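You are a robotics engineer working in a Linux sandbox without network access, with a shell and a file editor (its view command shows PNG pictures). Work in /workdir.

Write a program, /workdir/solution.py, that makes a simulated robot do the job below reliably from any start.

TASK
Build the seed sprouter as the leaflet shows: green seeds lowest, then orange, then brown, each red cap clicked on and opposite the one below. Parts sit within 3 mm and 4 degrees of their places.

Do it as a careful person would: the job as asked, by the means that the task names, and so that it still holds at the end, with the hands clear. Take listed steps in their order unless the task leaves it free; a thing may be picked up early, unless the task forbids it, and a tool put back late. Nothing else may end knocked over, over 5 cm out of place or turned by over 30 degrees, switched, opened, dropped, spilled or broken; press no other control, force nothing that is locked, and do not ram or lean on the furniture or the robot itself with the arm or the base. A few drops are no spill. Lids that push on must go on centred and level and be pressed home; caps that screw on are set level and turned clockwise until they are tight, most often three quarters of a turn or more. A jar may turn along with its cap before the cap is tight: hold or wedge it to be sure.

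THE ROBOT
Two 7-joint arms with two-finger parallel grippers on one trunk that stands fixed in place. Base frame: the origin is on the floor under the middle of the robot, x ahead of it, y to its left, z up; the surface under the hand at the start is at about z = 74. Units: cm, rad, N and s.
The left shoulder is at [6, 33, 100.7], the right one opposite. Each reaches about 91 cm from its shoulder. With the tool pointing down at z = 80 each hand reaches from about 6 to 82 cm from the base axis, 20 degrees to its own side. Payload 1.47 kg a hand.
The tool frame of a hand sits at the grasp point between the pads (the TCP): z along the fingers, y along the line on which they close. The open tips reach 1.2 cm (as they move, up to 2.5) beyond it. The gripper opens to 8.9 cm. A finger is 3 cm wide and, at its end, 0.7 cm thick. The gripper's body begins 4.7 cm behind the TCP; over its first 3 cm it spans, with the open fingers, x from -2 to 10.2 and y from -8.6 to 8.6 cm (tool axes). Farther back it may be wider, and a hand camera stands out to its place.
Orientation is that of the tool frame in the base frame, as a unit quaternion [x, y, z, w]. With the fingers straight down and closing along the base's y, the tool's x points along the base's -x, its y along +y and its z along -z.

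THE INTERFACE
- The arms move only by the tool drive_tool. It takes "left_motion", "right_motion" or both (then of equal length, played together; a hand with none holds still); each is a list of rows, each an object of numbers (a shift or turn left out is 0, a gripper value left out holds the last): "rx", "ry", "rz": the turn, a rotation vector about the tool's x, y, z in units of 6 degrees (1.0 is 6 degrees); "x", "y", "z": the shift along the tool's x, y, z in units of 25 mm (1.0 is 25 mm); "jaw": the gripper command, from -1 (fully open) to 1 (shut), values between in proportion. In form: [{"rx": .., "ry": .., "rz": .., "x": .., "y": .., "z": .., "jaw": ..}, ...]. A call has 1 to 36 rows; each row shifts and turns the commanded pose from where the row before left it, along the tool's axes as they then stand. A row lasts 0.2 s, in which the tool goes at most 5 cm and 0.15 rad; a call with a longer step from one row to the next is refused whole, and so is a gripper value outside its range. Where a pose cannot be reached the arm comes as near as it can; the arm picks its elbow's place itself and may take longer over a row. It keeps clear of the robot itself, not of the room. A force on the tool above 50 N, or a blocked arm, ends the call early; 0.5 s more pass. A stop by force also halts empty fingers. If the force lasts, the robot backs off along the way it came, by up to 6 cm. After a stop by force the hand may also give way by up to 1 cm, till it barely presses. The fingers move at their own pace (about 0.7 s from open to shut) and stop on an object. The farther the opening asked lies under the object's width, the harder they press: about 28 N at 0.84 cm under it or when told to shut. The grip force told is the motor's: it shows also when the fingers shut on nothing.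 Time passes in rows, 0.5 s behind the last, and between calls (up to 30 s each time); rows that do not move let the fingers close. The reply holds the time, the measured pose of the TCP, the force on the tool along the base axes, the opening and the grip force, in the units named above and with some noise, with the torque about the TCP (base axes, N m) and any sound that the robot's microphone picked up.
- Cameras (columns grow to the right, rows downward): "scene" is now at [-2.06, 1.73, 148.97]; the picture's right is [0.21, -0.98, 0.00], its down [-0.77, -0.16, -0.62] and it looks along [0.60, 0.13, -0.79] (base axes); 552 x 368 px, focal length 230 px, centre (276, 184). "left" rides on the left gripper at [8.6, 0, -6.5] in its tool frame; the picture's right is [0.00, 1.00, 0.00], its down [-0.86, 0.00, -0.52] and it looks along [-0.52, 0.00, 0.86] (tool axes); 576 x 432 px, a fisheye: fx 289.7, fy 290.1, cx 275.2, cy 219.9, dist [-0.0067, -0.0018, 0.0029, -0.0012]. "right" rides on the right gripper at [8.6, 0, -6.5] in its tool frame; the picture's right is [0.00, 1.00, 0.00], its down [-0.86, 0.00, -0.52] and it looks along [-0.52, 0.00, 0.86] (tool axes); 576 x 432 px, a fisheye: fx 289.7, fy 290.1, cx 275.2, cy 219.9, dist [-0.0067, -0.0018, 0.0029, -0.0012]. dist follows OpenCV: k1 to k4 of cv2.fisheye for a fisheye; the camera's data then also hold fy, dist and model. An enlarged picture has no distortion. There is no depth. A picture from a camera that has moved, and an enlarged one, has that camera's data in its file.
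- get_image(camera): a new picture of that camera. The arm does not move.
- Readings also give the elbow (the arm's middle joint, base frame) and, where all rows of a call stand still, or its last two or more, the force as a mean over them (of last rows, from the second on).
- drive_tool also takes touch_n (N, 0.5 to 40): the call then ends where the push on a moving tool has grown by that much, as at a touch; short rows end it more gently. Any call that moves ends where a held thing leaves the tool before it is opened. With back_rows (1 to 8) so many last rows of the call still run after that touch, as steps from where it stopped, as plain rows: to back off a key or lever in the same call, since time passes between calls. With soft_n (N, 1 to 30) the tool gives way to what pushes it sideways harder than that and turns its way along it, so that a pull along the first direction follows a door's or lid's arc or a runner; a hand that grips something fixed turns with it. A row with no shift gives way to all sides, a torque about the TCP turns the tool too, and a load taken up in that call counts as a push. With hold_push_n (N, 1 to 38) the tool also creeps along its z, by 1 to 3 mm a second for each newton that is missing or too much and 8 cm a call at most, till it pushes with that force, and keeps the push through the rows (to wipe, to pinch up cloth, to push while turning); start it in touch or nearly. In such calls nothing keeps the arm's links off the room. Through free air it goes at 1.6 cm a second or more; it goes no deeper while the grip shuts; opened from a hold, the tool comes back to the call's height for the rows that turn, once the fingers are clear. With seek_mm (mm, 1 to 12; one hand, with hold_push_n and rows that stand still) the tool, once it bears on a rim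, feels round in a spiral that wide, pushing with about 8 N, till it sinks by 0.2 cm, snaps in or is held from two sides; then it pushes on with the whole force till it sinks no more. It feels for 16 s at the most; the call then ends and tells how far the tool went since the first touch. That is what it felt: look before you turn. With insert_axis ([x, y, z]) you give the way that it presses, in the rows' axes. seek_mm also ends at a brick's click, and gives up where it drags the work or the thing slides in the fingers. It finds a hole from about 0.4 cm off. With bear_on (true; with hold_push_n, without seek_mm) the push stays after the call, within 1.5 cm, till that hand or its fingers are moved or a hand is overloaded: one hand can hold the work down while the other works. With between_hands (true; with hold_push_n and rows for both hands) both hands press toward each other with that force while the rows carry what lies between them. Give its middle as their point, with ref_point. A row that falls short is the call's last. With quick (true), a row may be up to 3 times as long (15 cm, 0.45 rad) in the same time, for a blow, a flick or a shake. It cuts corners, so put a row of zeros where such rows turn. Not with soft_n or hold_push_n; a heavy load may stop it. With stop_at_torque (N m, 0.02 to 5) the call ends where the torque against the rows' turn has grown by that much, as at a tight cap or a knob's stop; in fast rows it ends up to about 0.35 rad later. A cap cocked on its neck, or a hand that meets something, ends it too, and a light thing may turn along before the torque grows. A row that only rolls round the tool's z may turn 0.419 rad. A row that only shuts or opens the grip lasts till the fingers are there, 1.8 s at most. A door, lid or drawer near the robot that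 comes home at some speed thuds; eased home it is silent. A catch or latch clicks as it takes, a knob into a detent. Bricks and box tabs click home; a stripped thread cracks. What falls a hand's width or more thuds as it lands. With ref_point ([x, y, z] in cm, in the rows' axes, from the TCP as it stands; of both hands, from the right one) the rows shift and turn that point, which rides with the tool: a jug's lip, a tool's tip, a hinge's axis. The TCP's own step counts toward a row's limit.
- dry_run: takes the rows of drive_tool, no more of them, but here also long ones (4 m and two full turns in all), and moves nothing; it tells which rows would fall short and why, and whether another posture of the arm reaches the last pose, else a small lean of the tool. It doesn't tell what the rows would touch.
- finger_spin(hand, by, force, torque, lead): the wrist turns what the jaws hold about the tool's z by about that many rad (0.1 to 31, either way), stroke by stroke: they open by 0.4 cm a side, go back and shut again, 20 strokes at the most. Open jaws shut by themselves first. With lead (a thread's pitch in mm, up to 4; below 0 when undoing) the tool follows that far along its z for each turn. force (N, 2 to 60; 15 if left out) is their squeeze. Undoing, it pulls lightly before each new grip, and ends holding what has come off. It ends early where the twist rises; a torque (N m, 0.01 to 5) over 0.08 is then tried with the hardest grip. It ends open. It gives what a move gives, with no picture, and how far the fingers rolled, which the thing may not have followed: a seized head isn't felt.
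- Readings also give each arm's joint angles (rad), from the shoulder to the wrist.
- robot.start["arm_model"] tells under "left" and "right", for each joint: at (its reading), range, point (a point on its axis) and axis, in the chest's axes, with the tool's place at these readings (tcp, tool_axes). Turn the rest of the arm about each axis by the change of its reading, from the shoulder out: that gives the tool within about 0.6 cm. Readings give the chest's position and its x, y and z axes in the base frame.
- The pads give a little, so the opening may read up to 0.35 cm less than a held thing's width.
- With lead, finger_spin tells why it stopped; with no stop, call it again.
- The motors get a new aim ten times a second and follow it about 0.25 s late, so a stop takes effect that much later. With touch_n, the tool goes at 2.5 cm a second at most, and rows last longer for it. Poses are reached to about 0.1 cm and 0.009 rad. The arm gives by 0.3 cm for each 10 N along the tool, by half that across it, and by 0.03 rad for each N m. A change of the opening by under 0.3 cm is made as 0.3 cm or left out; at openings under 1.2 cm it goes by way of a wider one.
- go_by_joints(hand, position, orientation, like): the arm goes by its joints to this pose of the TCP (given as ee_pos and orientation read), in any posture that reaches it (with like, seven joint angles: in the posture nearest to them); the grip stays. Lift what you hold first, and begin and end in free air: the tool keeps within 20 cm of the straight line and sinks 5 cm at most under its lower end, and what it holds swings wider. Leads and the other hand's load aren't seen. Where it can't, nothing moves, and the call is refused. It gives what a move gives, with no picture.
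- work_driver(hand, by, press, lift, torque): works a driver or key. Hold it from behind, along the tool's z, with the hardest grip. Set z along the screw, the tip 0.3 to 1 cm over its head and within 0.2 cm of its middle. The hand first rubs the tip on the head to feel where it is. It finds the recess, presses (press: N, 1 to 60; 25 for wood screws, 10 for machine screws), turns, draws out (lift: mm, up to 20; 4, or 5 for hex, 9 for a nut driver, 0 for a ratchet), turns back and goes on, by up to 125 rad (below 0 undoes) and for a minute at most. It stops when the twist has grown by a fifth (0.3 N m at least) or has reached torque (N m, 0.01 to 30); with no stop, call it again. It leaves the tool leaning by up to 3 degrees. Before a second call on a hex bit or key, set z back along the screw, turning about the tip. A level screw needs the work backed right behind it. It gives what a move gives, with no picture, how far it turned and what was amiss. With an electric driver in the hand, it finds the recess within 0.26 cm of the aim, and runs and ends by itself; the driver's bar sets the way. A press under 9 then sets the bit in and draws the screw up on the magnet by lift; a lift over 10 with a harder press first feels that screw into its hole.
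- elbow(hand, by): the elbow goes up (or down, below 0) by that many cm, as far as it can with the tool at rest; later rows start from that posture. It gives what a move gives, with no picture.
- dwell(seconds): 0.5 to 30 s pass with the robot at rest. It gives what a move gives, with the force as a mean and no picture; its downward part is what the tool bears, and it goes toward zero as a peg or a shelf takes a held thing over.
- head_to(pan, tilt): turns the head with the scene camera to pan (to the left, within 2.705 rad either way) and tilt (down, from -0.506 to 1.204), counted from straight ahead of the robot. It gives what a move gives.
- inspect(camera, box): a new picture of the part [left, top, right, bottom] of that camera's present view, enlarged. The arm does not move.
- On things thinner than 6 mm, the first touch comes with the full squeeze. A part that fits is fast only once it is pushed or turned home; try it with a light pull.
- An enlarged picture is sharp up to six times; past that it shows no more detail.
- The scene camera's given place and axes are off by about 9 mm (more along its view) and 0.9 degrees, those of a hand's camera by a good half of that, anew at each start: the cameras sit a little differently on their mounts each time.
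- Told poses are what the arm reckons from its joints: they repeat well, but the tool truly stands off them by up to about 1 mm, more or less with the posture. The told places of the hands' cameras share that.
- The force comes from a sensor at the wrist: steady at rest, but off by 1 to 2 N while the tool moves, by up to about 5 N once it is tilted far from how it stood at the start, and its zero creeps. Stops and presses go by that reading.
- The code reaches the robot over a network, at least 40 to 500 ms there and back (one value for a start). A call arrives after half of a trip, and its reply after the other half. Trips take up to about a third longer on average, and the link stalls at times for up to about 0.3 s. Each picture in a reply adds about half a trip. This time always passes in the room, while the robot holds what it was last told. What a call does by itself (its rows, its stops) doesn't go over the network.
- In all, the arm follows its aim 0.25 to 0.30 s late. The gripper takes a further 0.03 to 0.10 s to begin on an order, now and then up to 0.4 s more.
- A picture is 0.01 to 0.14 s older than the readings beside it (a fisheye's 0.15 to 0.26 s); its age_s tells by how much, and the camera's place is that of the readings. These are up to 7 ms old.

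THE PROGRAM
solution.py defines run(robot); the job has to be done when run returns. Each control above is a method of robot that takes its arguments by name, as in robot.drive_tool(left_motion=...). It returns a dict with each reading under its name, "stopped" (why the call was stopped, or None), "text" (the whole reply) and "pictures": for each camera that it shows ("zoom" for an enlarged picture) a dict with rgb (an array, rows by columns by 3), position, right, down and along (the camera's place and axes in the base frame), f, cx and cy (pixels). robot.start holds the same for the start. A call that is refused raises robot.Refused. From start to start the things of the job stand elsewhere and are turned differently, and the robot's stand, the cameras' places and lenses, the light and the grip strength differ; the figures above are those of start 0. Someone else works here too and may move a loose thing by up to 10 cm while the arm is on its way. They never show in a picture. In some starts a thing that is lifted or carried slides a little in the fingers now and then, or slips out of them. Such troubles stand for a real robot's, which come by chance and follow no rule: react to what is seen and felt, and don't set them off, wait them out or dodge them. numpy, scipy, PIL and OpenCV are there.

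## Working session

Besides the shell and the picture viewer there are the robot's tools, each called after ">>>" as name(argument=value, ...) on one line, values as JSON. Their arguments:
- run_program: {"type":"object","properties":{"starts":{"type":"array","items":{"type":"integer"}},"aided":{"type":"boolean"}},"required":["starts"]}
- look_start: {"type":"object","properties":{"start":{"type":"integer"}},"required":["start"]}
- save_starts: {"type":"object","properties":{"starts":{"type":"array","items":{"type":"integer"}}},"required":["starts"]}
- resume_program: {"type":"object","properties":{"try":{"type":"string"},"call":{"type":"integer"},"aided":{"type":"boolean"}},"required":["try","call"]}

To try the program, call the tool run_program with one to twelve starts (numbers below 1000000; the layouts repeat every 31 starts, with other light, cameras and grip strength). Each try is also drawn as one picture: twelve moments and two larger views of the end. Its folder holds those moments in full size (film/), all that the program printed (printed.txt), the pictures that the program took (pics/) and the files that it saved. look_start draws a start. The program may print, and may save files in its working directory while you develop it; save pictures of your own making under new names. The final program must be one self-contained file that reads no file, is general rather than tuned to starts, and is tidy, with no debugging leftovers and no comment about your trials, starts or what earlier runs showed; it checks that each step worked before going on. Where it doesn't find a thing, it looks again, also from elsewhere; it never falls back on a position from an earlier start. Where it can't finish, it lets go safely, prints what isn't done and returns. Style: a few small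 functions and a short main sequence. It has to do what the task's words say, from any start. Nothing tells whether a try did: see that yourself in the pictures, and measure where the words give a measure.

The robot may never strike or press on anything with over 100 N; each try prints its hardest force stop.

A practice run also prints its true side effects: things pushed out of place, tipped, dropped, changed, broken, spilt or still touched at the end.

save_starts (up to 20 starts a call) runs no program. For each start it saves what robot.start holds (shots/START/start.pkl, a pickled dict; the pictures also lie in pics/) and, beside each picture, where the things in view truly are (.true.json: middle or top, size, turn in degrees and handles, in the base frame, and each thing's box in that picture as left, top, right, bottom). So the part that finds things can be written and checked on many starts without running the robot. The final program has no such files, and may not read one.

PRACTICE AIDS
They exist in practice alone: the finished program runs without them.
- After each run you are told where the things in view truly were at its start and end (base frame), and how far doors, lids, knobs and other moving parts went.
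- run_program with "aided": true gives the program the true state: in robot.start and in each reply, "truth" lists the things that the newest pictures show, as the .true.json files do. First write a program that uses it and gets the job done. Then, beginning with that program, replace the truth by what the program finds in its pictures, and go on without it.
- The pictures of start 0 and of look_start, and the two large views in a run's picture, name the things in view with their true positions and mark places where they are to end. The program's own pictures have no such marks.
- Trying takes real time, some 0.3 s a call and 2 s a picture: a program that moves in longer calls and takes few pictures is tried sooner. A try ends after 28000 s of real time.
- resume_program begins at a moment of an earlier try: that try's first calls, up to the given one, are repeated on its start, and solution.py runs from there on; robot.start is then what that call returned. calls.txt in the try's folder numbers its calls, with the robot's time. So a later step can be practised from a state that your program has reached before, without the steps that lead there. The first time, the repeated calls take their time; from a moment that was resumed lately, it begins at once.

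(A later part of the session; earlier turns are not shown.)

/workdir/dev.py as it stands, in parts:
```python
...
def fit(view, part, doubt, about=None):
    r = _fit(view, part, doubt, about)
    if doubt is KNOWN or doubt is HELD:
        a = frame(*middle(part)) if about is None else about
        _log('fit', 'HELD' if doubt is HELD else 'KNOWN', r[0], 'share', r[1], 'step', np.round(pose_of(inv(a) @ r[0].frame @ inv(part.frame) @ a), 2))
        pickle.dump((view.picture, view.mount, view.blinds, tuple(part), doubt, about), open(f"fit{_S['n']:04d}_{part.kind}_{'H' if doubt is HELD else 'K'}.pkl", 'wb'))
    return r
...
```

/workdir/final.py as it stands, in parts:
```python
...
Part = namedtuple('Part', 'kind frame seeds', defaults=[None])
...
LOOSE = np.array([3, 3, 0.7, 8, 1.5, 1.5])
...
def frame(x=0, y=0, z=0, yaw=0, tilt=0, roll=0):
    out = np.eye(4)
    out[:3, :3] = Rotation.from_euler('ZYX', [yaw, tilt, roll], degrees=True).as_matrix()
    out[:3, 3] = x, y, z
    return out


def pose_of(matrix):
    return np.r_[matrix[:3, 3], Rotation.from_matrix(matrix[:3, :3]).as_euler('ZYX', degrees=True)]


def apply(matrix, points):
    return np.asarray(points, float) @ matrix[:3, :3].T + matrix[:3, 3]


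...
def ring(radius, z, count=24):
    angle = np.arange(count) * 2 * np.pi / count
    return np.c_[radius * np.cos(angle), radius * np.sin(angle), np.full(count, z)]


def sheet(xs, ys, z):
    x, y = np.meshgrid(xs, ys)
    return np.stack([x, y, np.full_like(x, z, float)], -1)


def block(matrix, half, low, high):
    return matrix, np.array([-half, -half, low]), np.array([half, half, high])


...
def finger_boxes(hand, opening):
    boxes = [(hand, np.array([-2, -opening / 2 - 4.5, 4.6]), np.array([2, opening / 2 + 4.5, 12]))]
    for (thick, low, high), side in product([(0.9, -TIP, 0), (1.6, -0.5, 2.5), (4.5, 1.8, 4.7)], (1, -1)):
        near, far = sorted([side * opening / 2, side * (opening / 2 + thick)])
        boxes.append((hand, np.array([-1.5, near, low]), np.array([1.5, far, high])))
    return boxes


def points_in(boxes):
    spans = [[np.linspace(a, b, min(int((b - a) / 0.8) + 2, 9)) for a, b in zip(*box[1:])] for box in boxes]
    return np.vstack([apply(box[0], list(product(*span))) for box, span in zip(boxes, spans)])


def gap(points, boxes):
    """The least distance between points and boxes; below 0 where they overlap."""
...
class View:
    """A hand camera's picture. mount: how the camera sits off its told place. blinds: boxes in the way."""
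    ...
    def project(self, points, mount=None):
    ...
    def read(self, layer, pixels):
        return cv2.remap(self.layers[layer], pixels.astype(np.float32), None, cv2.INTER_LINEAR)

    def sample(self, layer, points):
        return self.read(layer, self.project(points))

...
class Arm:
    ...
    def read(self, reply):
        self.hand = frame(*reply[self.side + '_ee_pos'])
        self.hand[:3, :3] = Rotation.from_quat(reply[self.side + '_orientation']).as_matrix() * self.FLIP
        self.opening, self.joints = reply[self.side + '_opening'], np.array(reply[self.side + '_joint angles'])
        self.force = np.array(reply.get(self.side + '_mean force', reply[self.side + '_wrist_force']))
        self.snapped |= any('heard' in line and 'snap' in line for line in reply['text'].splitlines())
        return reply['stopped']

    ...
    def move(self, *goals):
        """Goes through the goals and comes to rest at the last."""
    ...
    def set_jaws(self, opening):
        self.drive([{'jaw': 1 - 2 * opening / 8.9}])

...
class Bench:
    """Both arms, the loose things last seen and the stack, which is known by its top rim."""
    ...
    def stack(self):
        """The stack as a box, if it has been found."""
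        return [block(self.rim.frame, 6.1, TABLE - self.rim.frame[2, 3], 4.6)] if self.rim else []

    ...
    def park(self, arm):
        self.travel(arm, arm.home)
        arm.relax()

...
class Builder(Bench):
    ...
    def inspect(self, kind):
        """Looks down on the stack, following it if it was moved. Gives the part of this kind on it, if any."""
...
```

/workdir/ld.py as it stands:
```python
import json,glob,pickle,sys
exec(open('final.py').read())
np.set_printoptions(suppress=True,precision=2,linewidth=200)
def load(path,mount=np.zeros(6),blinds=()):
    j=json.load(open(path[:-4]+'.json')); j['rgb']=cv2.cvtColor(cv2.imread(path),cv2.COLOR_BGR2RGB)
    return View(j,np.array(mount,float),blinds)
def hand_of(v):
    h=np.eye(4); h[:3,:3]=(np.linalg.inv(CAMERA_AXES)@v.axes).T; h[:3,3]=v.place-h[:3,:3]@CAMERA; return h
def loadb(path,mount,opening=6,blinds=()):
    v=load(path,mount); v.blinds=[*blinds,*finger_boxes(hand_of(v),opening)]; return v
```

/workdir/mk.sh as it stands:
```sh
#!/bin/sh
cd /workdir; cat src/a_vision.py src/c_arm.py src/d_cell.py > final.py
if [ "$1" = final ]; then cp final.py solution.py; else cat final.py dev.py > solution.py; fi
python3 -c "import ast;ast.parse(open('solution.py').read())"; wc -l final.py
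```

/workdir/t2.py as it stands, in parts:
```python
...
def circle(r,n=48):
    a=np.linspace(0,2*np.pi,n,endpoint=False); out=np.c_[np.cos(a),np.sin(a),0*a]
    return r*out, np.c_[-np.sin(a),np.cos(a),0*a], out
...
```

```bash
cd /workdir && grep -v -e press -e ' low ' runs/019_start64/log.txt | awk '$1>=466 && $1<=545' | cut -c1-190
```

```text
 469  < inspect = grid:orange(64.07 17.89 83.90 | 89.2 -0.2 0.1) err[0.07 0.19 0.  ] 0.2 tt0
 469 > install tier None
 472   < scan [52.45 44.68 77.6 ] = (left, view) t53,45 l65,37 c54,10 gb68,-17
 472  < study = tier(52.54 44.69 77.57 | -147.4 -0.1 4.4) err[ 0.04  0.09 -0.03] 0.6 tt5
 473  < plan = left grip[ -5.9   0.    5.  -90.    0.    0. ] goal[ 64.   17.9  85.9 -90.8   0.    0. ]
 476   fit KNOWN tier(52.44 44.68 77.60 | -147.6 -0.1 4.9) err[-0.06  0.08 -0.  ] 0.4 tt5 share 0.92 step [-0.09 -0.01  0.02 -0.11 -0.21 -0.46]
 478   < feel [ 57.3  48.   80.3 122.4   4.9   0.1] = 0.03 off [0.05 0.04] F [0.5 0.3 0.1]
 481   ~ TESTDROP tier [57.19, 48.08, 85.87]
 481   !! MISHAP take the tier slipped out of the fingers
 484  < inspect = None
 487  < scan (57.19, 48.08) = (left, view) t53,45 l65,37 c54,10 gb68,-17
 490   < scan [52.93 44.59 77.48] = (left, view) t53,45 l65,37 c54,10 gb68,-17
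 490  < study = tier(52.94 44.59 77.54 | -148.0 -0.4 3.9) err[-0.06  0.19 -0.06] -0.0 tt6
 491  < plan = left grip[ -5.9   0.    5.  -90.    0.    0. ] goal[ 64.   17.9  85.9 -90.9   0.    0. ]
 494   fit KNOWN tier(52.90 44.55 77.54 | -148.2 -0.4 4.2) err[-0.1   0.15 -0.06] -0.2 tt6 share 0.85 step [-0.04 -0.04 -0.   -0.16 -0.17 -0.27]
 496   < feel [ 57.8  47.8  80.2 121.8   4.2   0.4] = -0.03 off [-0.02 -0.12] F [0.3 0.1 0.3]
 501   fit HELD tier(52.44 12.22 97.14 | -90.7 0.2 1.3) err[-0.06  0.02  0.04] 0.3 tt1 share 0.91 step [-0.02 -0.1   0.2  -0.22  1.49 -0.23]
 501   fit HELD tier(52.42 12.20 97.08 | -90.7 -0.5 1.3) err[-0.08  0.   -0.02] 0.3 tt1 share 0.91 step [ 0.01 -0.1   0.57 -0.13  1.53  0.39]
 501   fit HELD tier(52.25 12.32 96.26 | -90.5 -0.1 -0.1) err[-0.25  0.12 -0.84] 0.5 tt1 share 0.49 step [ 0.16 -0.2   0.29  0.06  0.08  0.08]
 501   fit HELD tier(52.16 12.38 95.84 | -90.5 -0.0 -0.1) err[-0.34  0.18 -1.26] 0.5 tt1 share 0.46 step [ 0.25 -0.26  0.37  0.03  0.11 -0.05]
 501   fit KNOWN tier(63.99 17.88 84.22 | 89.1 -0.0 0.0) err[-0.01  0.08  0.02] 0.1 tt0 share 1.00 step [ 0.01 -0.02  0.04 -0.07  0.    0.01]
 505   hook None off [ 0.06 -0.17 -0.02] F [ 1.   1.3 -0.8]
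 506   < feel [ 64.1  23.7  90.  179.   -1.4   0.3] 0.14 = 0.86 off [-0.   -0.08] F [-0.2  0.3  0.5]
 511  < inspect = tier(64.01 17.83 88.20 | -91.3 0.0 -0.1) err[ 0.01  0.13 -0.  ] -0.3 tt0
 511 > install cap None
 514   < scan [54.1   9.77 75.6 ] = (left, view) c54,10 l65,37 gb68,-17
 515   kerb [ 53.8  10.   74.  -89.7   0.    0. ] [ 1.12 -4.   -5.  ]
 515  < study = cap(53.81 9.96 74.71 | -127.4 89.1 0.0) err[ 0.01  0.16 -0.19] 0.6 tt90
 515  < plan = None
 517    ~ joints [0.182, -0.721, -0.433, 2.384, -0.283, 1.435, -1.159]
 520   < scan (44, 4) = (left, view) c54,10 l65,37 gb68,-17
 520   < plan = None
 520   < plan = None
 520   < plan = None
 521    < plan = left grip[ -3.    0.9   1.9 -90.1   9.   89.1] goal[  53.5   12.    74.7 -130.5   89.1   -3.1]
 523    ~ drive_tool stopped in row 12 (left hand): the force on the tool passed its limit at 50 N (the readings are from after the stop)
 523    !! MISHAP rake the left arm was stopped: stopped in row 12 (left hand): the force on the tool passed its limit at 50 N (the readings are from after the stop); the commanded pose is n
 526  < inspect = None
 529  < scan (54.06, 8.93) = (left, view) c54,10 l65,37 gb68,-17
 532   < scan [53.88  9.9  75.6 ] = (left, view) c54,10 l65,37 gb68,-17
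 533   kerb [ 53.8   9.9  74.  -90.    0.    0. ] [ 1.03 -4.   -5.  ]
 533  < study = cap(53.83 9.87 74.75 | -127.4 89.1 0.0) err[ 0.03  0.07 -0.15] 0.6 tt90
 533  < plan = None
 536   < scan (44, 4) = (left, view) c54,10 l65,37 gb68,-17
 536   < plan = None
 536   < plan = None
 536   < plan = None
 537    < plan = left grip[ -3.    0.9   1.9 -90.2   9.   89.1] goal[  53.5   11.9   74.7 -121.7   89.1    5.7]
 540    ~ drive_tool stopped in row 3 (left hand): the force on the tool passed its limit at 57 N (the readings are from after the stop)
 540    !! MISHAP rake the left arm was stopped: stopped in row 3 (left hand): the force on the tool passed its limit at 57 N (the readings are from after the stop); the commanded pose is no
```

```bash
cd /workdir && grep -e ' low ' runs/019_start64/log.txt | awk '$1>=520 && $1<=610' | cut -c1-150 | head; cat > h1.py <<'EOF'
exec(open('ld.py').read())
cap=frame(53.81,9.96,74.71,-127.4,89.1,0)@frame(z=-1.2)
print(pose_of(frame(53.5,12,74.7,-130.5,89.1,-3.1)))
cap=frame(53.5,12,74.7,-130.5,89.1,-3.1); cap[:3,3]=np.array([53.81,9.96,74.71])-1.2*cap[:3,2]
h=cap@frame(-3,0.9,1.9,-90.1,9,89.1); print(pose_of(h))
rim=frame(64,17.83,85.9,-91.3)
st=[block(rim,6.1,-12,4.6)]
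for b in finger_boxes(frame(),0)+[(frame(), np.array([-11, -3, 4.7]), np.array([0, 3, 11])), block(frame(), 5, 8, 18)]:
    print(b[1],b[2],round(gap(apply(h,points_in([b])),st),2))
print(apply(inv(h),apply(rim,[[6,-6,4.6],[-6,-6,4.6],[6,6,4.6],[-6,6,4.6]])))
EOF
python3 h1.py; ls runs/019_start64/film | head -20; sed -n 521,524p runs/019_start64/calls.txt
```

```text
[  53.5   12.    74.7 -130.5   89.1   -3.1]
[ 54.13   8.89  77.72 133.6   -0.01   0.01]
[-2.  -4.5  4.6] [ 2.   4.5 12. ] 0.35
[-1.5  0.  -2.5] [1.5 0.9 0. ] 4.7
[-1.5 -0.9 -2.5] [1.5 0.  0. ] 3.8
[-1.5  0.  -0.5] [1.5 1.6 2.5] 4.7
[-1.5 -1.6 -0.5] [1.5 0.  2.5] 3.1
[-1.5  0.   1.8] [1.5 4.5 4.7] 4.7
[-1.5 -4.5  1.8] [1.5 0.  4.7] 0.38
[-11.   -3.    4.7] [ 0  3 11] 1.72
[-5 -5  8] [ 5  5 18] 0.02
[[ -0.35  -4.82  12.78]
 [  8.15 -13.29  12.78]
 [ -8.82 -13.32  12.78]
 [ -0.32 -21.79  12.78]]
00_0s.png
01_90s.png
02_150s.png
03_303s.png
04_588s.png
05_905s.png
06_1122s.png
07_1539s.png
08_2109s.png
09_2738s.png
10_3040s.png
11_3453s.png
521 1136.0 s dry_run
522 1137.4 s drive_tool
523 1140.4 s drive_tool
524 1140.6 s dry_run
```

```bash
cd /workdir && cat final.py > solution.py && cat >> solution.py <<'EOF'

import pickle
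def run(robot):
    b = Bench(robot); a = b.left; out = []
    b.park(b.right)
    eye = np.array(robot.start['pictures']['scene']['position'])
    for pose in (frame(48, 12, 112, 180, 40), frame(42, 8, 108, 180, 40) @ frame(yaw=-90)):
        a.move(pose)
        for o in (0, 2.8, 6):
            a.set_jaws(o)
            pic = robot.get_image(camera='scene')['pictures']['scene']
            c = View(pic, np.zeros(6)).project(apply(a.hand, [0, 0, 8]))
            z = robot.inspect(camera='scene', box=[int(c[0] - 80), max(int(c[1] - 80), 0), int(c[0] + 80), max(int(c[1] - 80), 0) + 160])['pictures']['zoom']
            out.append((z, a.hand, a.opening))
    pickle.dump(out, open('probe.pkl', 'wb'))
EOF
```

```text
(no output)
```

>>> run_program(starts=[0], aided=true)

```text
start 0: the program ran to its end; ended at 28 s after 21 calls; force stops 0; side effects: none; picture: runs/020_start0/film.png
truly, at the start (base frame, cm): drip bowl middle [64.2, 18.5, 76.2], turned -92.0 degrees; sprouting tier middle [50.3, 51.8, 77.1], turned -83.0 degrees; bean seed grid middle [46.8, 1.7, 76.1], turned 28.0 degrees; sprouting tier middle [49.0, 35.1, 77.1], turned 124.0 degrees; lentil seed grid middle [66.2, -0.4, 76.1], turned 163.0 degrees; sprouting tier middle [64.4, 52.0, 77.1], turned 3.0 degrees; radish seed grid middle [74.4, -14.8, 76.1], turned 87.0 degrees; sprouter lid middle [67.5, 38.4, 76.4], turned -83.0 degrees; siphon cap middle [48.2, -10.8, 75.7], turned 66.0 degrees; siphon cap middle [41.0, -16.6, 74.9], turned -98.0 degrees; siphon cap middle [60.9, -10.1, 75.7], turned 48.0 degrees; seed board middle [61.0, -6.5, 74.4], turned -90.0 degrees; tier board middle [58.9, 45.1, 74.4], turned -83.0 degrees
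truly, at the end (base frame, cm): drip bowl middle [64.2, 18.5, 76.2], turned -92.0 degrees; sprouting tier middle [50.3, 51.8, 77.1], turned -83.0 degrees; bean seed grid middle [46.8, 1.7, 76.1], turned 28.0 degrees; sprouting tier middle [49.0, 35.1, 77.1], turned 124.0 degrees; lentil seed grid middle [66.2, -0.4, 76.1], turned 163.0 degrees; sprouting tier middle [64.4, 52.0, 77.1], turned 3.0 degrees; radish seed grid middle [74.4, -14.8, 76.1], turned 87.0 degrees; sprouter lid middle [67.5, 38.4, 76.4], turned -83.0 degrees; siphon cap middle [48.2, -10.8, 75.7], turned 66.0 degrees; siphon cap middle [41.0, -16.6, 74.9], turned -98.0 degrees; siphon cap middle [60.9, -10.1, 75.7], turned 48.0 degrees; seed board middle [61.0, -6.5, 74.4], turned -90.0 degrees
```

```bash
cd /workdir && ./mk.sh && cat > h2.py <<'EOF'
exec(open('ld.py').read())
P=pickle.load(open('runs/020_start0/probe.pkl','rb')); ims=[]
for z,hand,o in P:
    v=View(z,np.zeros(6)); im=(255*(z['rgb']/255.)**0.5).astype(np.uint8)[...,::-1].copy()
    for m,lo,hi in finger_boxes(hand,o)+[(hand, np.array([-11, -3, 4.7]), np.array([0, 3, 11])), block(hand, 5, 8, 18)]:
        px=v.project(apply(m,list(product(*zip(lo,hi))))); cv2.polylines(im,[cv2.convexHull(px.astype(np.int32))],True,(0,0,255),1)
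    ims.append(cv2.resize(im,(500,500),interpolation=cv2.INTER_AREA))
cv2.imwrite('a.png',np.vstack([np.hstack(ims[:3]),np.hstack(ims[3:])]))
EOF
python3 h2.py
```

```text
1128 final.py
```

View /workdir/a.png

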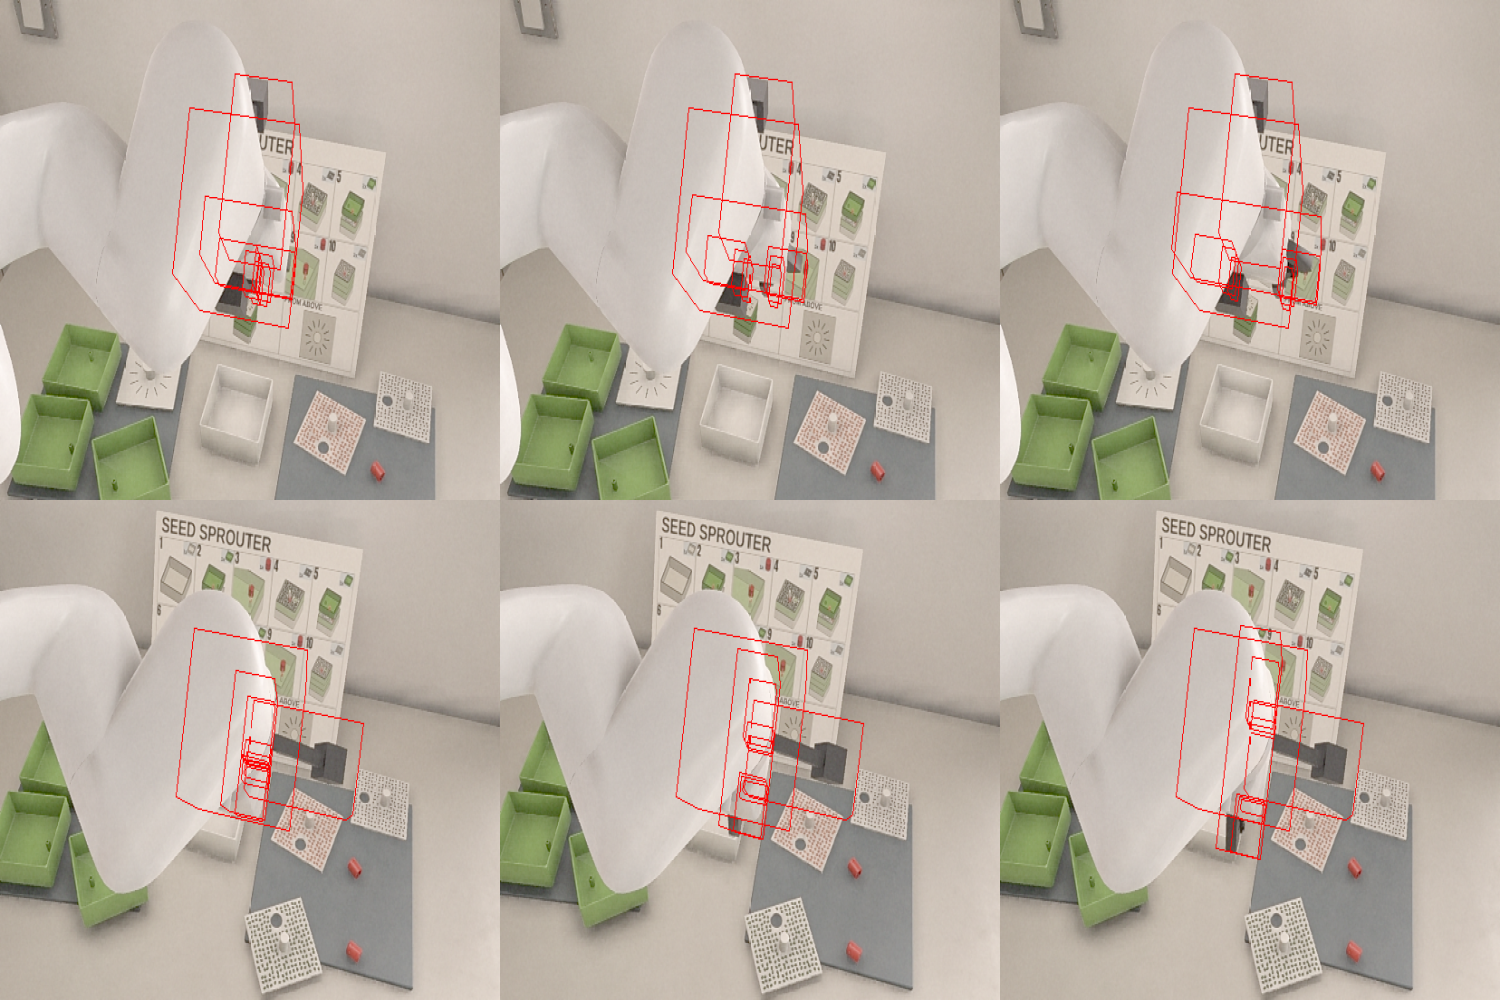

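```bash
cd /workdir && cat final.py > solution.py && cat >> solution.py <<'EOF'

import pickle
def run(robot):
    b = Bench(robot); a, r = b.left, b.right; out = []
    r.move(frame(42, -15, 104, 90, -45))
    for pose in (frame(42, 14, 96, 90), frame(42, 14, 96, 180)):
        a.move(pose)
        for o in (0, 2.8, 6):
            a.set_jaws(o)
            out.append((robot.get_image(camera='right')['pictures']['right'], a.hand, a.opening))
    pickle.dump(out, open('probe.pkl', 'wb'))
EOF
```

```text
(no output)
```

>>> run_program(starts=[0], aided=true)

```text
start 0: the program ran to its end; ended at 28 s after 16 calls; force stops 0; side effects: none; picture: runs/021_start0/film.png
truly, at the start (base frame, cm): drip bowl middle [64.2, 18.5, 76.2], turned -92.0 degrees; sprouting tier middle [50.3, 51.8, 77.1], turned -83.0 degrees; bean seed grid middle [46.8, 1.7, 76.1], turned 28.0 degrees; sprouting tier middle [49.0, 35.1, 77.1], turned 124.0 degrees; lentil seed grid middle [66.2, -0.4, 76.1], turned 163.0 degrees; sprouting tier middle [64.4, 52.0, 77.1], turned 3.0 degrees; radish seed grid middle [74.4, -14.8, 76.1], turned 87.0 degrees; sprouter lid middle [67.5, 38.4, 76.4], turned -83.0 degrees; siphon cap middle [48.2, -10.8, 75.7], turned 66.0 degrees; siphon cap middle [41.0, -16.6, 74.9], turned -98.0 degrees; siphon cap middle [60.9, -10.1, 75.7], turned 48.0 degrees; seed board middle [61.0, -6.5, 74.4], turned -90.0 degrees; tier board middle [58.9, 45.1, 74.4], turned -83.0 degrees
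truly, at the end (base frame, cm): drip bowl middle [64.2, 18.5, 76.2], turned -92.0 degrees; sprouting tier middle [50.3, 51.8, 77.1], turned -83.0 degrees; bean seed grid middle [46.8, 1.7, 76.1], turned 28.0 degrees; sprouting tier middle [49.0, 35.1, 77.1], turned 124.0 degrees; lentil seed grid middle [66.2, -0.4, 76.1], turned 163.0 degrees; sprouting tier middle [64.4, 52.0, 77.1], turned 3.0 degrees; radish seed grid middle [74.4, -14.8, 76.1], turned 87.0 degrees; sprouter lid middle [67.5, 38.4, 76.4], turned -83.0 degrees; siphon cap middle [48.2, -10.8, 75.7], turned 66.0 degrees; siphon cap middle [41.0, -16.6, 74.9], turned -98.0 degrees; siphon cap middle [60.9, -10.1, 75.7], turned 48.0 degrees; seed board middle [61.0, -6.5, 74.4], turned -90.0 degrees; tier board middle [58.9, 45.1, 74.4], turned -83.0 degrees
```

```bash
cd /workdir && ./mk.sh && cat > h2.py <<'EOF'
exec(open('ld.py').read())
P=pickle.load(open('runs/021_start0/probe.pkl','rb')); ims=[]
for i,(z,hand,o) in enumerate(P):
    v=View(z,np.zeros(6)); a=np.arange(-13,13,0.06); h=np.arange(27,-4,-0.06); A,H=np.meshgrid(a,h)
    loc=np.stack([0*A,A,H] if i<3 else [A,0*A,H],-1); k=1 if i<3 else 0
    im=(255*(v.sample('rgb',apply(hand,loc))/255.)**0.5).astype(np.uint8)[...,::-1].copy()
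    for m,lo,hi in finger_boxes(hand,o)+[(hand, np.array([-11, -3, 4.7]), np.array([0, 3, 11])), block(hand, 5, 8, 18)]:
        cv2.rectangle(im,(int((lo[k]+13)/.06),int((27-lo[2])/.06)),(int((hi[k]+13)/.06),int((27-hi[2])/.06)),(0,0,255),1)
    ims.append(im)
cv2.imwrite('a.png',np.vstack([np.hstack(ims[:3]),np.hstack(ims[3:])]))
EOF
python3 h2.py
```

```text
1128 final.py
```

View /workdir/a.png

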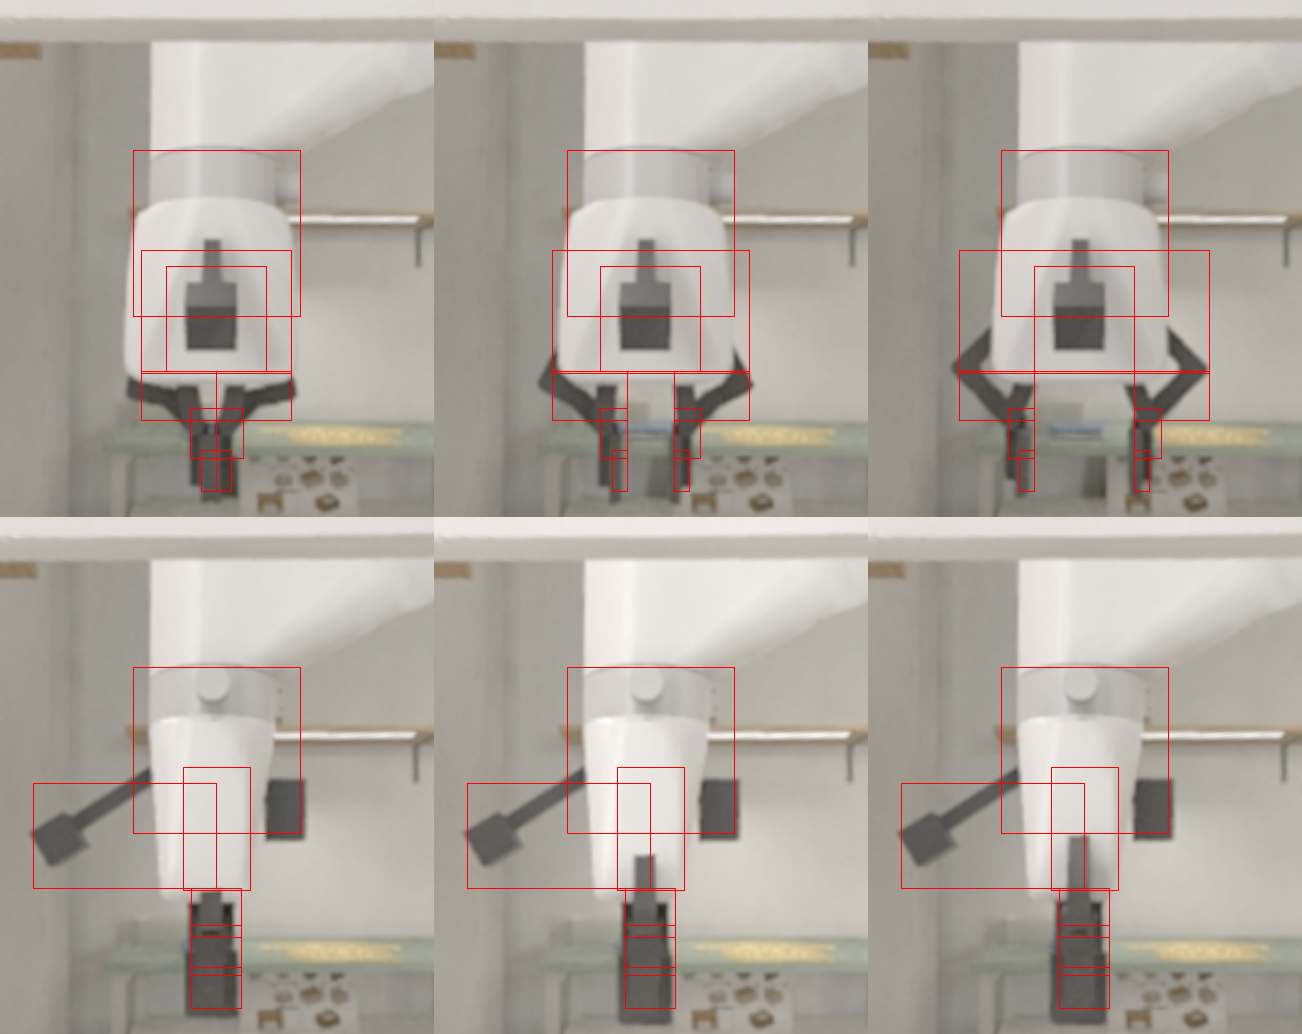

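```bash
cd /workdir && grep -v -e press -e ' low ' runs/019_start64/log.txt | awk '$1>=726 && $1<=815' | grep -v -e scan -e 'plan = None' | cut -c1-170 | head -32; echo; grep -v -e press -e ' low ' runs/019_start65/log.txt | awk '$1>=585 && $1<=676' | grep -v -e scan | cut -c1-170
```

```text
 726  < inspect = cap(64.17 18.23 88.25 | 81.1 3.6 0.0) err[-0.03 -0.07  0.25] -14.9 tt4
 726 > install grid brown
 730  < study = grid:brown(68.48 -17.28 75.99 | 74.8 0.0 0.0) err[ 0.18  0.12 -0.11] -0.2 tt0
 734   < plan = right grip[-0.   0.   3.3 90.   0.   0. ] goal[56.9 -5.6 74.4 74.8  0.   0. ]
 737    fit KNOWN grid:brown(68.38 -17.29 76.03 | 74.8 0.0 -0.1) err[ 0.08  0.11 -0.07] -0.2 tt0 share 0.95 step [-0.1  -0.01  0.03  0.01 -0.15 -0.  ]
 740    < feel [ 68.4 -17.3  78.  164.8   0.1   0. ] = 1.50 off [-0.01 -0.07] F [ 0.6  0.4 -0.8]
 742    !! MISHAP take the fingers met something on their way to the grid
 746  < inspect = None
 753  < study = grid:brown(68.51 -17.21 76.03 | 74.8 -0.0 -0.2) err[ 0.21  0.09 -0.07] -0.2 tt0
 757   < plan = right grip[-0.   0.   3.3 90.   0.   0. ] goal[57.  -4.4 74.4 74.8 -0.  -0.2]
 760    fit KNOWN grid:brown(68.45 -17.26 76.07 | 74.8 -0.1 0.0) err[ 0.15  0.04 -0.03] -0.2 tt0 share 0.98 step [-0.07 -0.05  0.04  0.05  0.2   0.11]
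 763    < feel [ 68.4 -17.3  78.1 164.8  -0.   -0.1] = 1.59 off [0.05 0.07] F [ 1.2  0.5 -0.4]
 765    !! MISHAP take the fingers met something on their way to the grid
 769  < inspect = None
 776  < study = grid:brown(68.54 -17.09 75.98 | 74.8 -0.1 0.3) err[ 0.14  0.11 -0.12] -0.2 tt0
 780   < plan = right grip[ 0.   0.3  3.5 90.  12.  -0. ] goal[35.9 -0.5 74.4 74.8 -0.1  0.3]
 783    fit KNOWN grid:brown(68.47 -17.14 76.03 | 74.9 -0.1 0.2) err[ 0.07  0.06 -0.07] -0.1 tt0 share 0.99 step [-0.07 -0.05  0.05  0.05 -0.08  0.01]
 786    < feel [ 68.2 -17.1  78.3 164.8  11.8  -0.1] = 1.43 off [0.02 0.03] F [ 0.4  0.2 -0.7]
 788    !! MISHAP take the fingers met something on their way to the grid
 792  < inspect = None
 799  < study = grid:brown(68.54 -17.09 76.03 | 74.8 -0.1 -0.1) err[ 0.14  0.11 -0.07] -0.2 tt0
 803   < plan = right grip[ -0.    0.    3.3 180.    0.    0. ] goal[56.8 -5.6 74.4 74.8 -0.1 -0.1]
 806    fit KNOWN grid:brown(68.54 -17.15 76.07 | 74.7 -0.1 -0.1) err[ 0.14  0.05 -0.03] -0.3 tt0 share 1.00 step [ 0.   -0.05  0.04 -0.07 -0.04  0.  ]
 808    < feel [  68.5  -17.1   78.1 -105.3    0.1    0.1] = 0.03 off [0.01 0.03] F [ 1.   0.6 -0.7]
 815    < feel [  56.7   -5.6   76.2 -105.2    0.1    0.1] 0.12 2.50 = 1.89 off [0.04 0.  ] F [ 0.7  0.6 -0.5]

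 590  < study = grid:brown(39.48 2.11 75.17 | 11.8 -0.2 0.3) err[ 0.08  0.11 -0.13] -0.2 tt0
 591  < plan = left grip[-0.   0.   3.3 90.   0.   0. ] goal[ 57.4  27.6  86.5 165.    0.    0. ]
 594   fit KNOWN grid:brown(39.44 2.11 75.29 | 11.7 -0.2 0.3) err[ 0.04  0.11 -0.01] -0.3 tt0 share 0.98 step [-0.04  0.    0.12 -0.09  0.    0.04]
 596   < feel [ 39.4   2.1  77.3 101.7  -0.3  -0.2] = -0.03 off [-0.01 -0.04] F [-1.2  0.3 -0.3]
 601   fit HELD grid:brown(54.42 16.24 100.31 | 165.3 0.5 -0.5) err[ 0.62 -0.46 -1.29] 0.3 tt0 share 0.68 step [ 0.22  0.1  -1.29  0.05  0.68  0.54]
 601   fit KNOWN tier(57.44 27.54 88.15 | 165.0 0.0 0.0) err[ 0.04  0.14 -0.05] -0.0 tt0 share 1.00 step [-0.   -0.01  0.03 -0.   -0.01 -0.01]
 605   < feel [  57.4   27.8   90.4 -105.1   -0.7   -0.3] 0.14 = 3.44 off [-0.01 -0.02] F [-1.2  0.1  0.2]
 608   fit HELD grid:brown(54.46 16.15 100.33 | 164.8 0.1 -0.9) err[ 0.56 -0.45 -1.27] -0.2 tt0 share 0.65 step [ 0.23  0.09 -1.3   0.11  1.11  0.66]
 608   fit KNOWN tier(57.45 27.57 88.14 | 165.0 0.0 -0.0) err[ 0.05  0.17 -0.06] -0.0 tt0 share 0.98 step [ 0.01  0.03 -0.   -0.01 -0.01  0.  ]
 612   < feel [  57.4   27.8   90.4 -105.2   -1.1   -0.4] 0.14 = 3.43 off [ 0.12 -0.06] F [-0.9  0.1  0.1]
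 615   fit HELD grid:brown(54.48 16.14 100.36 | 164.9 0.5 -1.1) err[ 0.58 -0.46 -1.24] -0.1 tt1 share 0.69 step [ 0.2   0.06 -1.25 -0.12  1.38  0.48]
 615   fit KNOWN tier(57.43 27.58 88.14 | 164.8 0.0 0.0) err[ 0.03  0.18 -0.06] -0.2 tt0 share 1.00 step [-0.01  0.01 -0.01 -0.11 -0.02 -0.01]
 619   < feel [  57.4   27.7   90.3 -105.    -1.4   -0.3] 0.14 = 3.51 off [-0.01 -0.08] F [-1.1  0.4 -0.2]
 622   fit HELD grid:brown(54.34 16.22 100.35 | 164.6 0.7 -1.4) err[ 0.54 -0.38 -1.25] -0.4 tt1 share 0.72 step [ 0.22  0.06 -1.23 -0.09  1.63  0.62]
 622   fit KNOWN tier(57.43 27.59 88.15 | 165.0 0.0 0.0) err[ 0.03  0.19 -0.05] -0.0 tt0 share 1.00 step [-0.01  0.01  0.01  0.15 -0.   -0.01]
 626   < feel [  57.5   28.    90.3 -104.9   -1.6   -0.4] 0.14 = 3.49 off [ 0.01 -0.06] F [-0.9  0.1 -0.2]
 629   fit HELD grid:brown(54.47 16.21 100.31 | 165.0 0.1 -1.9) err[ 0.57 -0.39 -1.19] -0.0 tt2 share 0.73 step [ 0.22  0.07 -1.19 -0.07  1.81  0.45]
 629   fit KNOWN tier(57.45 27.58 88.15 | 165.0 0.0 -0.0) err[ 0.05  0.18 -0.05] -0.0 tt0 share 1.00 step [ 0.03 -0.01  0.   -0.   -0.01  0.02]
 633   < feel [  57.6   27.8   90.3 -105.    -1.8   -0.2] 0.14 = 3.53 off [-0.01 -0.08] F [-1.   0.1 -0.6]
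 636   fit HELD grid:brown(54.47 16.24 100.35 | 164.8 0.5 -2.4) err[ 0.57 -0.36 -1.25] -0.2 tt2 share 0.71 step [ 0.21  0.07 -1.26  0.01  2.27  0.6 ]
 636   fit KNOWN tier(57.46 27.58 88.11 | 164.9 0.0 0.0) err[ 0.06  0.18 -0.09] -0.1 tt0 share 1.00 step [ 0.01 -0.01 -0.04 -0.09 -0.01 -0.01]
 640   < feel [  57.4   27.9   90.3 -105.1   -2.3   -0.4] 0.14 = 3.51 off [ 0.02 -0.  ] F [-1.5  0.   0. ]
 641   !! MISHAP fit_in the grid does not go into its place
 645   < feel [ 39.4   2.1  75.8 101.7  -0.3  -0. ] 0.12 2.50 = 1.48 off [ 0.   -0.08] F [-1.4  0.1 -0.7]
 650  < inspect = None
 656  < study = grid:brown(40.12 2.21 75.17 | 11.5 0.1 0.1) err[ 0.12  0.11 -0.13] -0.5 tt0
 657  < plan = left grip[ 0.  -0.   3.3 -0.   0.  -0. ] goal[ 57.4  27.6  86.5 164.9   0.    0. ]
 660   fit KNOWN grid:brown(40.11 2.14 75.29 | 11.4 0.1 0.1) err[ 0.11  0.04 -0.01] -0.6 tt0 share 0.99 step [-0.01 -0.07  0.12 -0.02 -0.01 -0.01]
 662   < feel [40.1  2.1 77.3 11.4  0.1  0.1] = 0.05 off [ 0.01 -0.07] F [-1.5  0.2 -0.3]
 667   fit HELD grid:brown(46.38 30.61 101.67 | 164.6 -0.8 0.5) err[0.08 0.11 0.07] -0.4 tt1 share 0.94 step [-0.11 -0.09  0.06 -0.18 -0.51  0.05]
 667   fit KNOWN tier(57.45 27.56 88.17 | 165.0 0.0 -0.0) err[ 0.05  0.16 -0.03] -0.0 tt0 share 1.00 step [ 0.01 -0.03  0.07  0.08 -0.01  0.02]
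 671   < feel [ 57.2  27.5  89.  165.2   0.7  -0.4] 0.14 = 0.81 off [0.08 0.05] F [-1.9  0.3 -0.1]
 676  < inspect = grid:brown(57.52 27.67 87.78 | 165.0 -0.0 -0.1) err[ 0.02  0.17 -0.12] 0.0 tt0
 676 > install lid None
```

```bash
cd /workdir && cat vz.py; python3 vz.py 3 520 runs/019_start65/fit0601_grid_H.pkl runs/019_start65/fit0667_grid_H.pkl runs/019_start64/fit0737_grid_K.pkl
```

```text
import sys,pickle
exec(open('final.py').read())
def show(f,size=480):
    pic,mount,blinds,part,doubt,about=pickle.load(open(f,'rb')); v=View(pic,mount,blinds); part=Part(*part)
    p,share=fit(v,part,doubt,about); im=cv2.cvtColor(pic['rgb'],cv2.COLOR_RGB2BGR); k=size/im.shape[1]; im=cv2.resize(im,None,fx=k,fy=k,interpolation=cv2.INTER_CUBIC)
    if part.kind=='cap':
        model=np.vstack([ring(r,z,36) for r,z in CAP_PROFILE])
        for q,c in((part,(255,128,0)),(p,(0,255,255))):
            cv2.polylines(im,[cv2.convexHull(((v.project(apply(q.frame,model))+.5)*k).astype(np.int32))],1,c,1)
    else:
        e=trace(v,p,0.02)
        for u in e[1]: cv2.circle(im,tuple(((u+.5)*k).astype(int)),1,(0,0,255),-1)
        for q,c in((part,(255,128,0)),(p,(0,255,255))):
            for j in range(4):
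                sh=SHAPES[p.kind]; side=q.frame@frame(yaw=90*j); h=sh.skirt if apply(inv(side),v.eye)[0]>sh.size/2 else sh.edge
                for u in v.project(apply(side,sheet([sh.size/2],np.linspace(-.5,.5,7)*sh.size,h)[:,0])): cv2.circle(im,tuple(((u+.5)*k).astype(int)),2,c,1)
    cv2.putText(im,f.split('/')[-2][-7:]+f.split('/')[-1][3:-4]+f' {share:.2f}',(3,14),0,0.5,(0,255,255),1)
    return cv2.copyMakeBorder(im,0,size-im.shape[0],0,0,0)
if __name__=='__main__':
    n,size=int(sys.argv[1]),int(sys.argv[2]); ims=[show(f,size) for f in sys.argv[3:]]
    while len(ims)%n: ims.append(ims[0]*0)
    cv2.imwrite('a.png',np.vstack([np.hstack(ims[i:i+n]) for i in range(0,len(ims),n)]))
```

View /workdir/a.png

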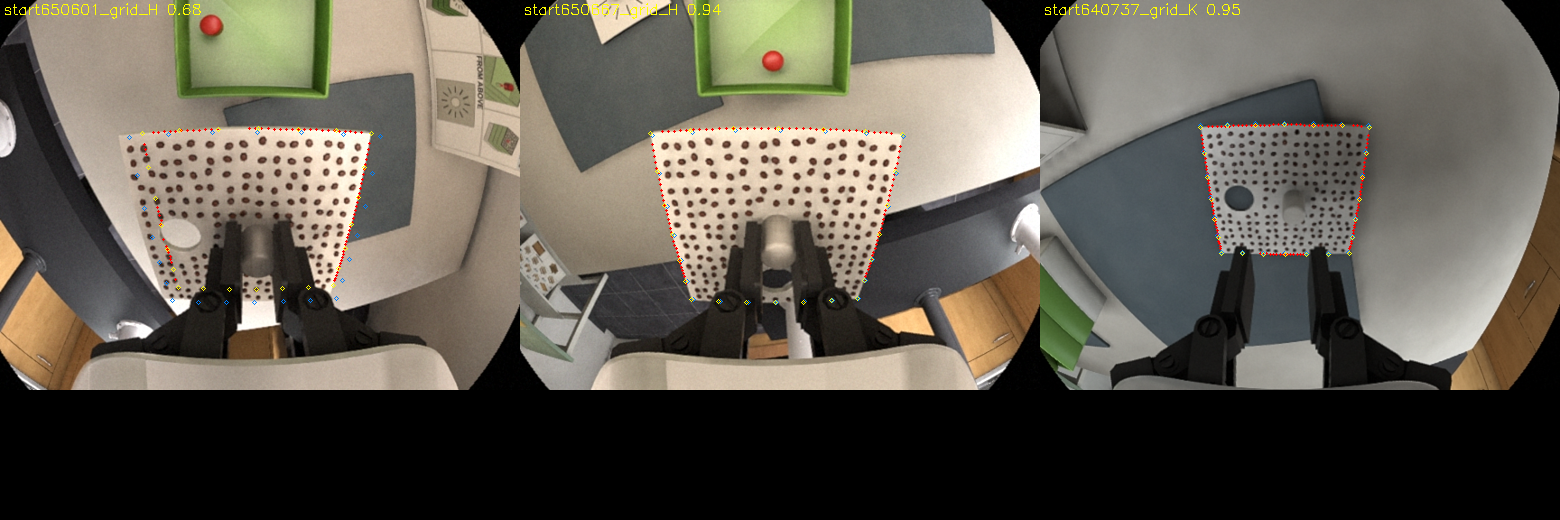

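```bash
cd /workdir && cat > h3.py <<'EOF'
exec(open('ld.py').read())
ims=[]
for f in sys.argv[1:]:
    pic,mount,blinds,part,doubt,about=pickle.load(open(f,'rb')); v=View(pic,mount,blinds); part=Part(*part)
    im=(255*(pic['rgb']/pic['rgb'].max())**0.6).astype(np.uint8)[...,::-1][120:432,130:430]; im=cv2.resize(im,None,fx=1.7,fy=1.7,interpolation=cv2.INTER_CUBIC)
    P=lambda p:((v.project(p)-[130,120]+.5)*1.7).astype(np.int32)
    for m,lo,hi in blinds[1:3]: cv2.polylines(im,[cv2.convexHull(P(apply(m,list(product(*zip(lo,hi))))))],True,(0,0,255),1)
    cv2.polylines(im,[P(apply(part.frame,ring(0.8,2.6)))],True,(0,255,255),1); print(mount,blinds[1][1]); ims.append(im)
cv2.imwrite('a.png',np.hstack(ims))
EOF
python3 h3.py runs/019_start64/fit0737_grid_K.pkl runs/019_start64/fit0783_grid_K.pkl runs/019_start64/fit0806_grid_K.pkl; grep ' low ' runs/019_start64/log.txt | awk '$1>=730 && $1<=810' | cut -c1-150 | head -5
```

```text
[ 0.41 -0.77 -0.93 -0.35  0.12 -0.01] [-1.5   1.42 -2.5 ]
[ 0.41 -0.77 -0.93 -0.35  0.12 -0.01] [-1.5   1.42 -2.5 ]
[ 0.41 -0.77 -0.93 -0.35  0.12 -0.01] [-1.5   1.42 -2.5 ]
```

View /workdir/a.png

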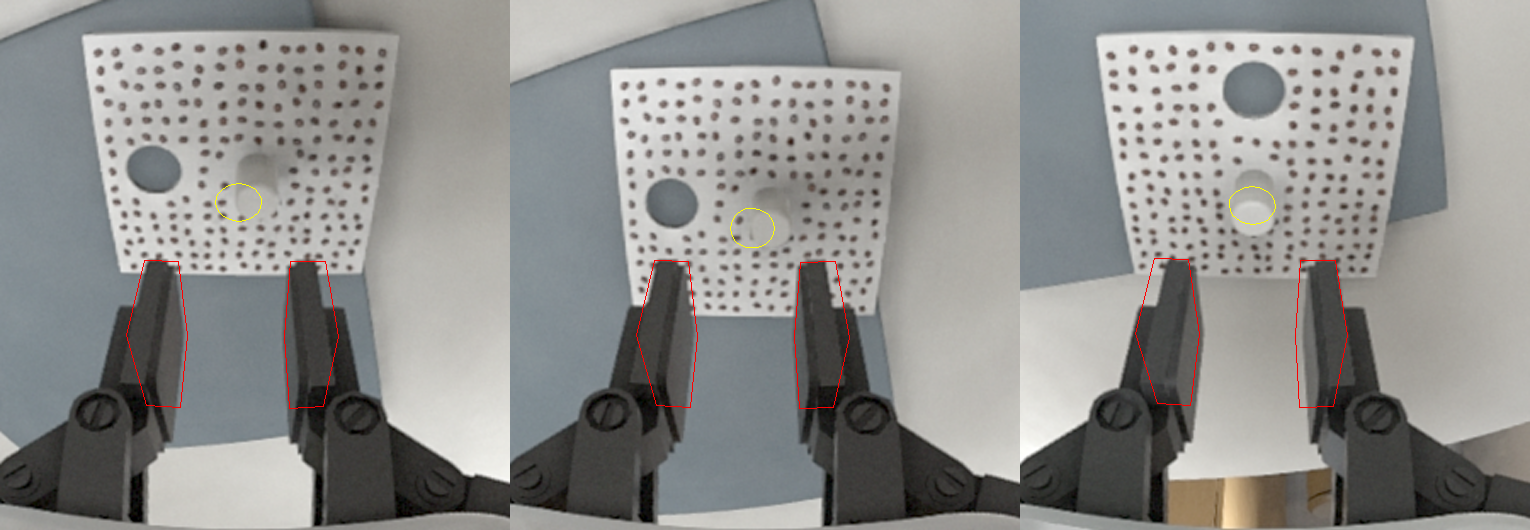

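```bash
cd /workdir && cat > h4.py <<'EOF'
exec(open('ld.py').read())
ims=[]
for kind,H in(('grid',2.6),('lid',3.2)):
    fs=sorted(glob.glob(f'runs/01[589]_start*/fit*_{kind}_K.pkl')); acc=[]
    for f in fs[::max(len(fs)//24,1)]:
        pic,mount,blinds,part,doubt,about=pickle.load(open(f,'rb')); v=View(pic,mount,blinds); part=Part(*part)
        p,sh=fit(v,part,LOOSE)
        if sh<0.85: continue
        ax=np.arange(-2.5,2.501,0.02); im=v.sample('white',apply(p.frame,sheet(ax,ax,H))); acc.append(im/np.percentile(im,95))
    m=np.mean(acc,0); im=cv2.cvtColor(np.clip((m-0.5)*450,0,255).astype(np.uint8),cv2.COLOR_GRAY2BGR)
    cv2.circle(im,(125-(30 if kind=='grid' else 0),125),40 if kind=='grid' else 45,(0,0,255),1); ims.append(cv2.resize(im,None,fx=2,fy=2)); print(len(acc))
cv2.imwrite('a.png',np.hstack(ims))
EOF
python3 h4.py; cat runs/01[569]_start*/log.txt | grep 'HELD grid' | sed 's/.*share //' | awk '{gsub(/[\[\]]/," "); print $1,$3,$4,$5}' | sort -k3 -n | awk 'NR%4==0' | tr '\n' ';'
```

```text
31
11
0.94 -0.11 -0.09 0.06;0.94 0.01 -0.07 0.;0.95 -0.01 -0.05 -0.07;1.00 -0.6 -0.02 -0.01;0.98 0.01 -0.01 -0.02;1.00 -0. 0. -0.03;1.00 -0.08 0.02 0.;0.83 -0.02 0.04 0.01;1.00 -0.15 0.04 -0.03;0.72 0.22 0.06 -1.23;0.81 0.05 0.07 0.;0.79 0.04 0.08 0.01;0.96 -0.13 0.08 -0.01;1.00 -0.05 0.09 -0.04;0.84 0.06 0.1 0.01;0.94 0.16 0.11 -0.01;0.95 0.06 0.12 0.03;0.70 0.18 0.15 -0.54;0.78 0.22 0.17 -0.62;0.94 0.03 0.38 0.04;
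```

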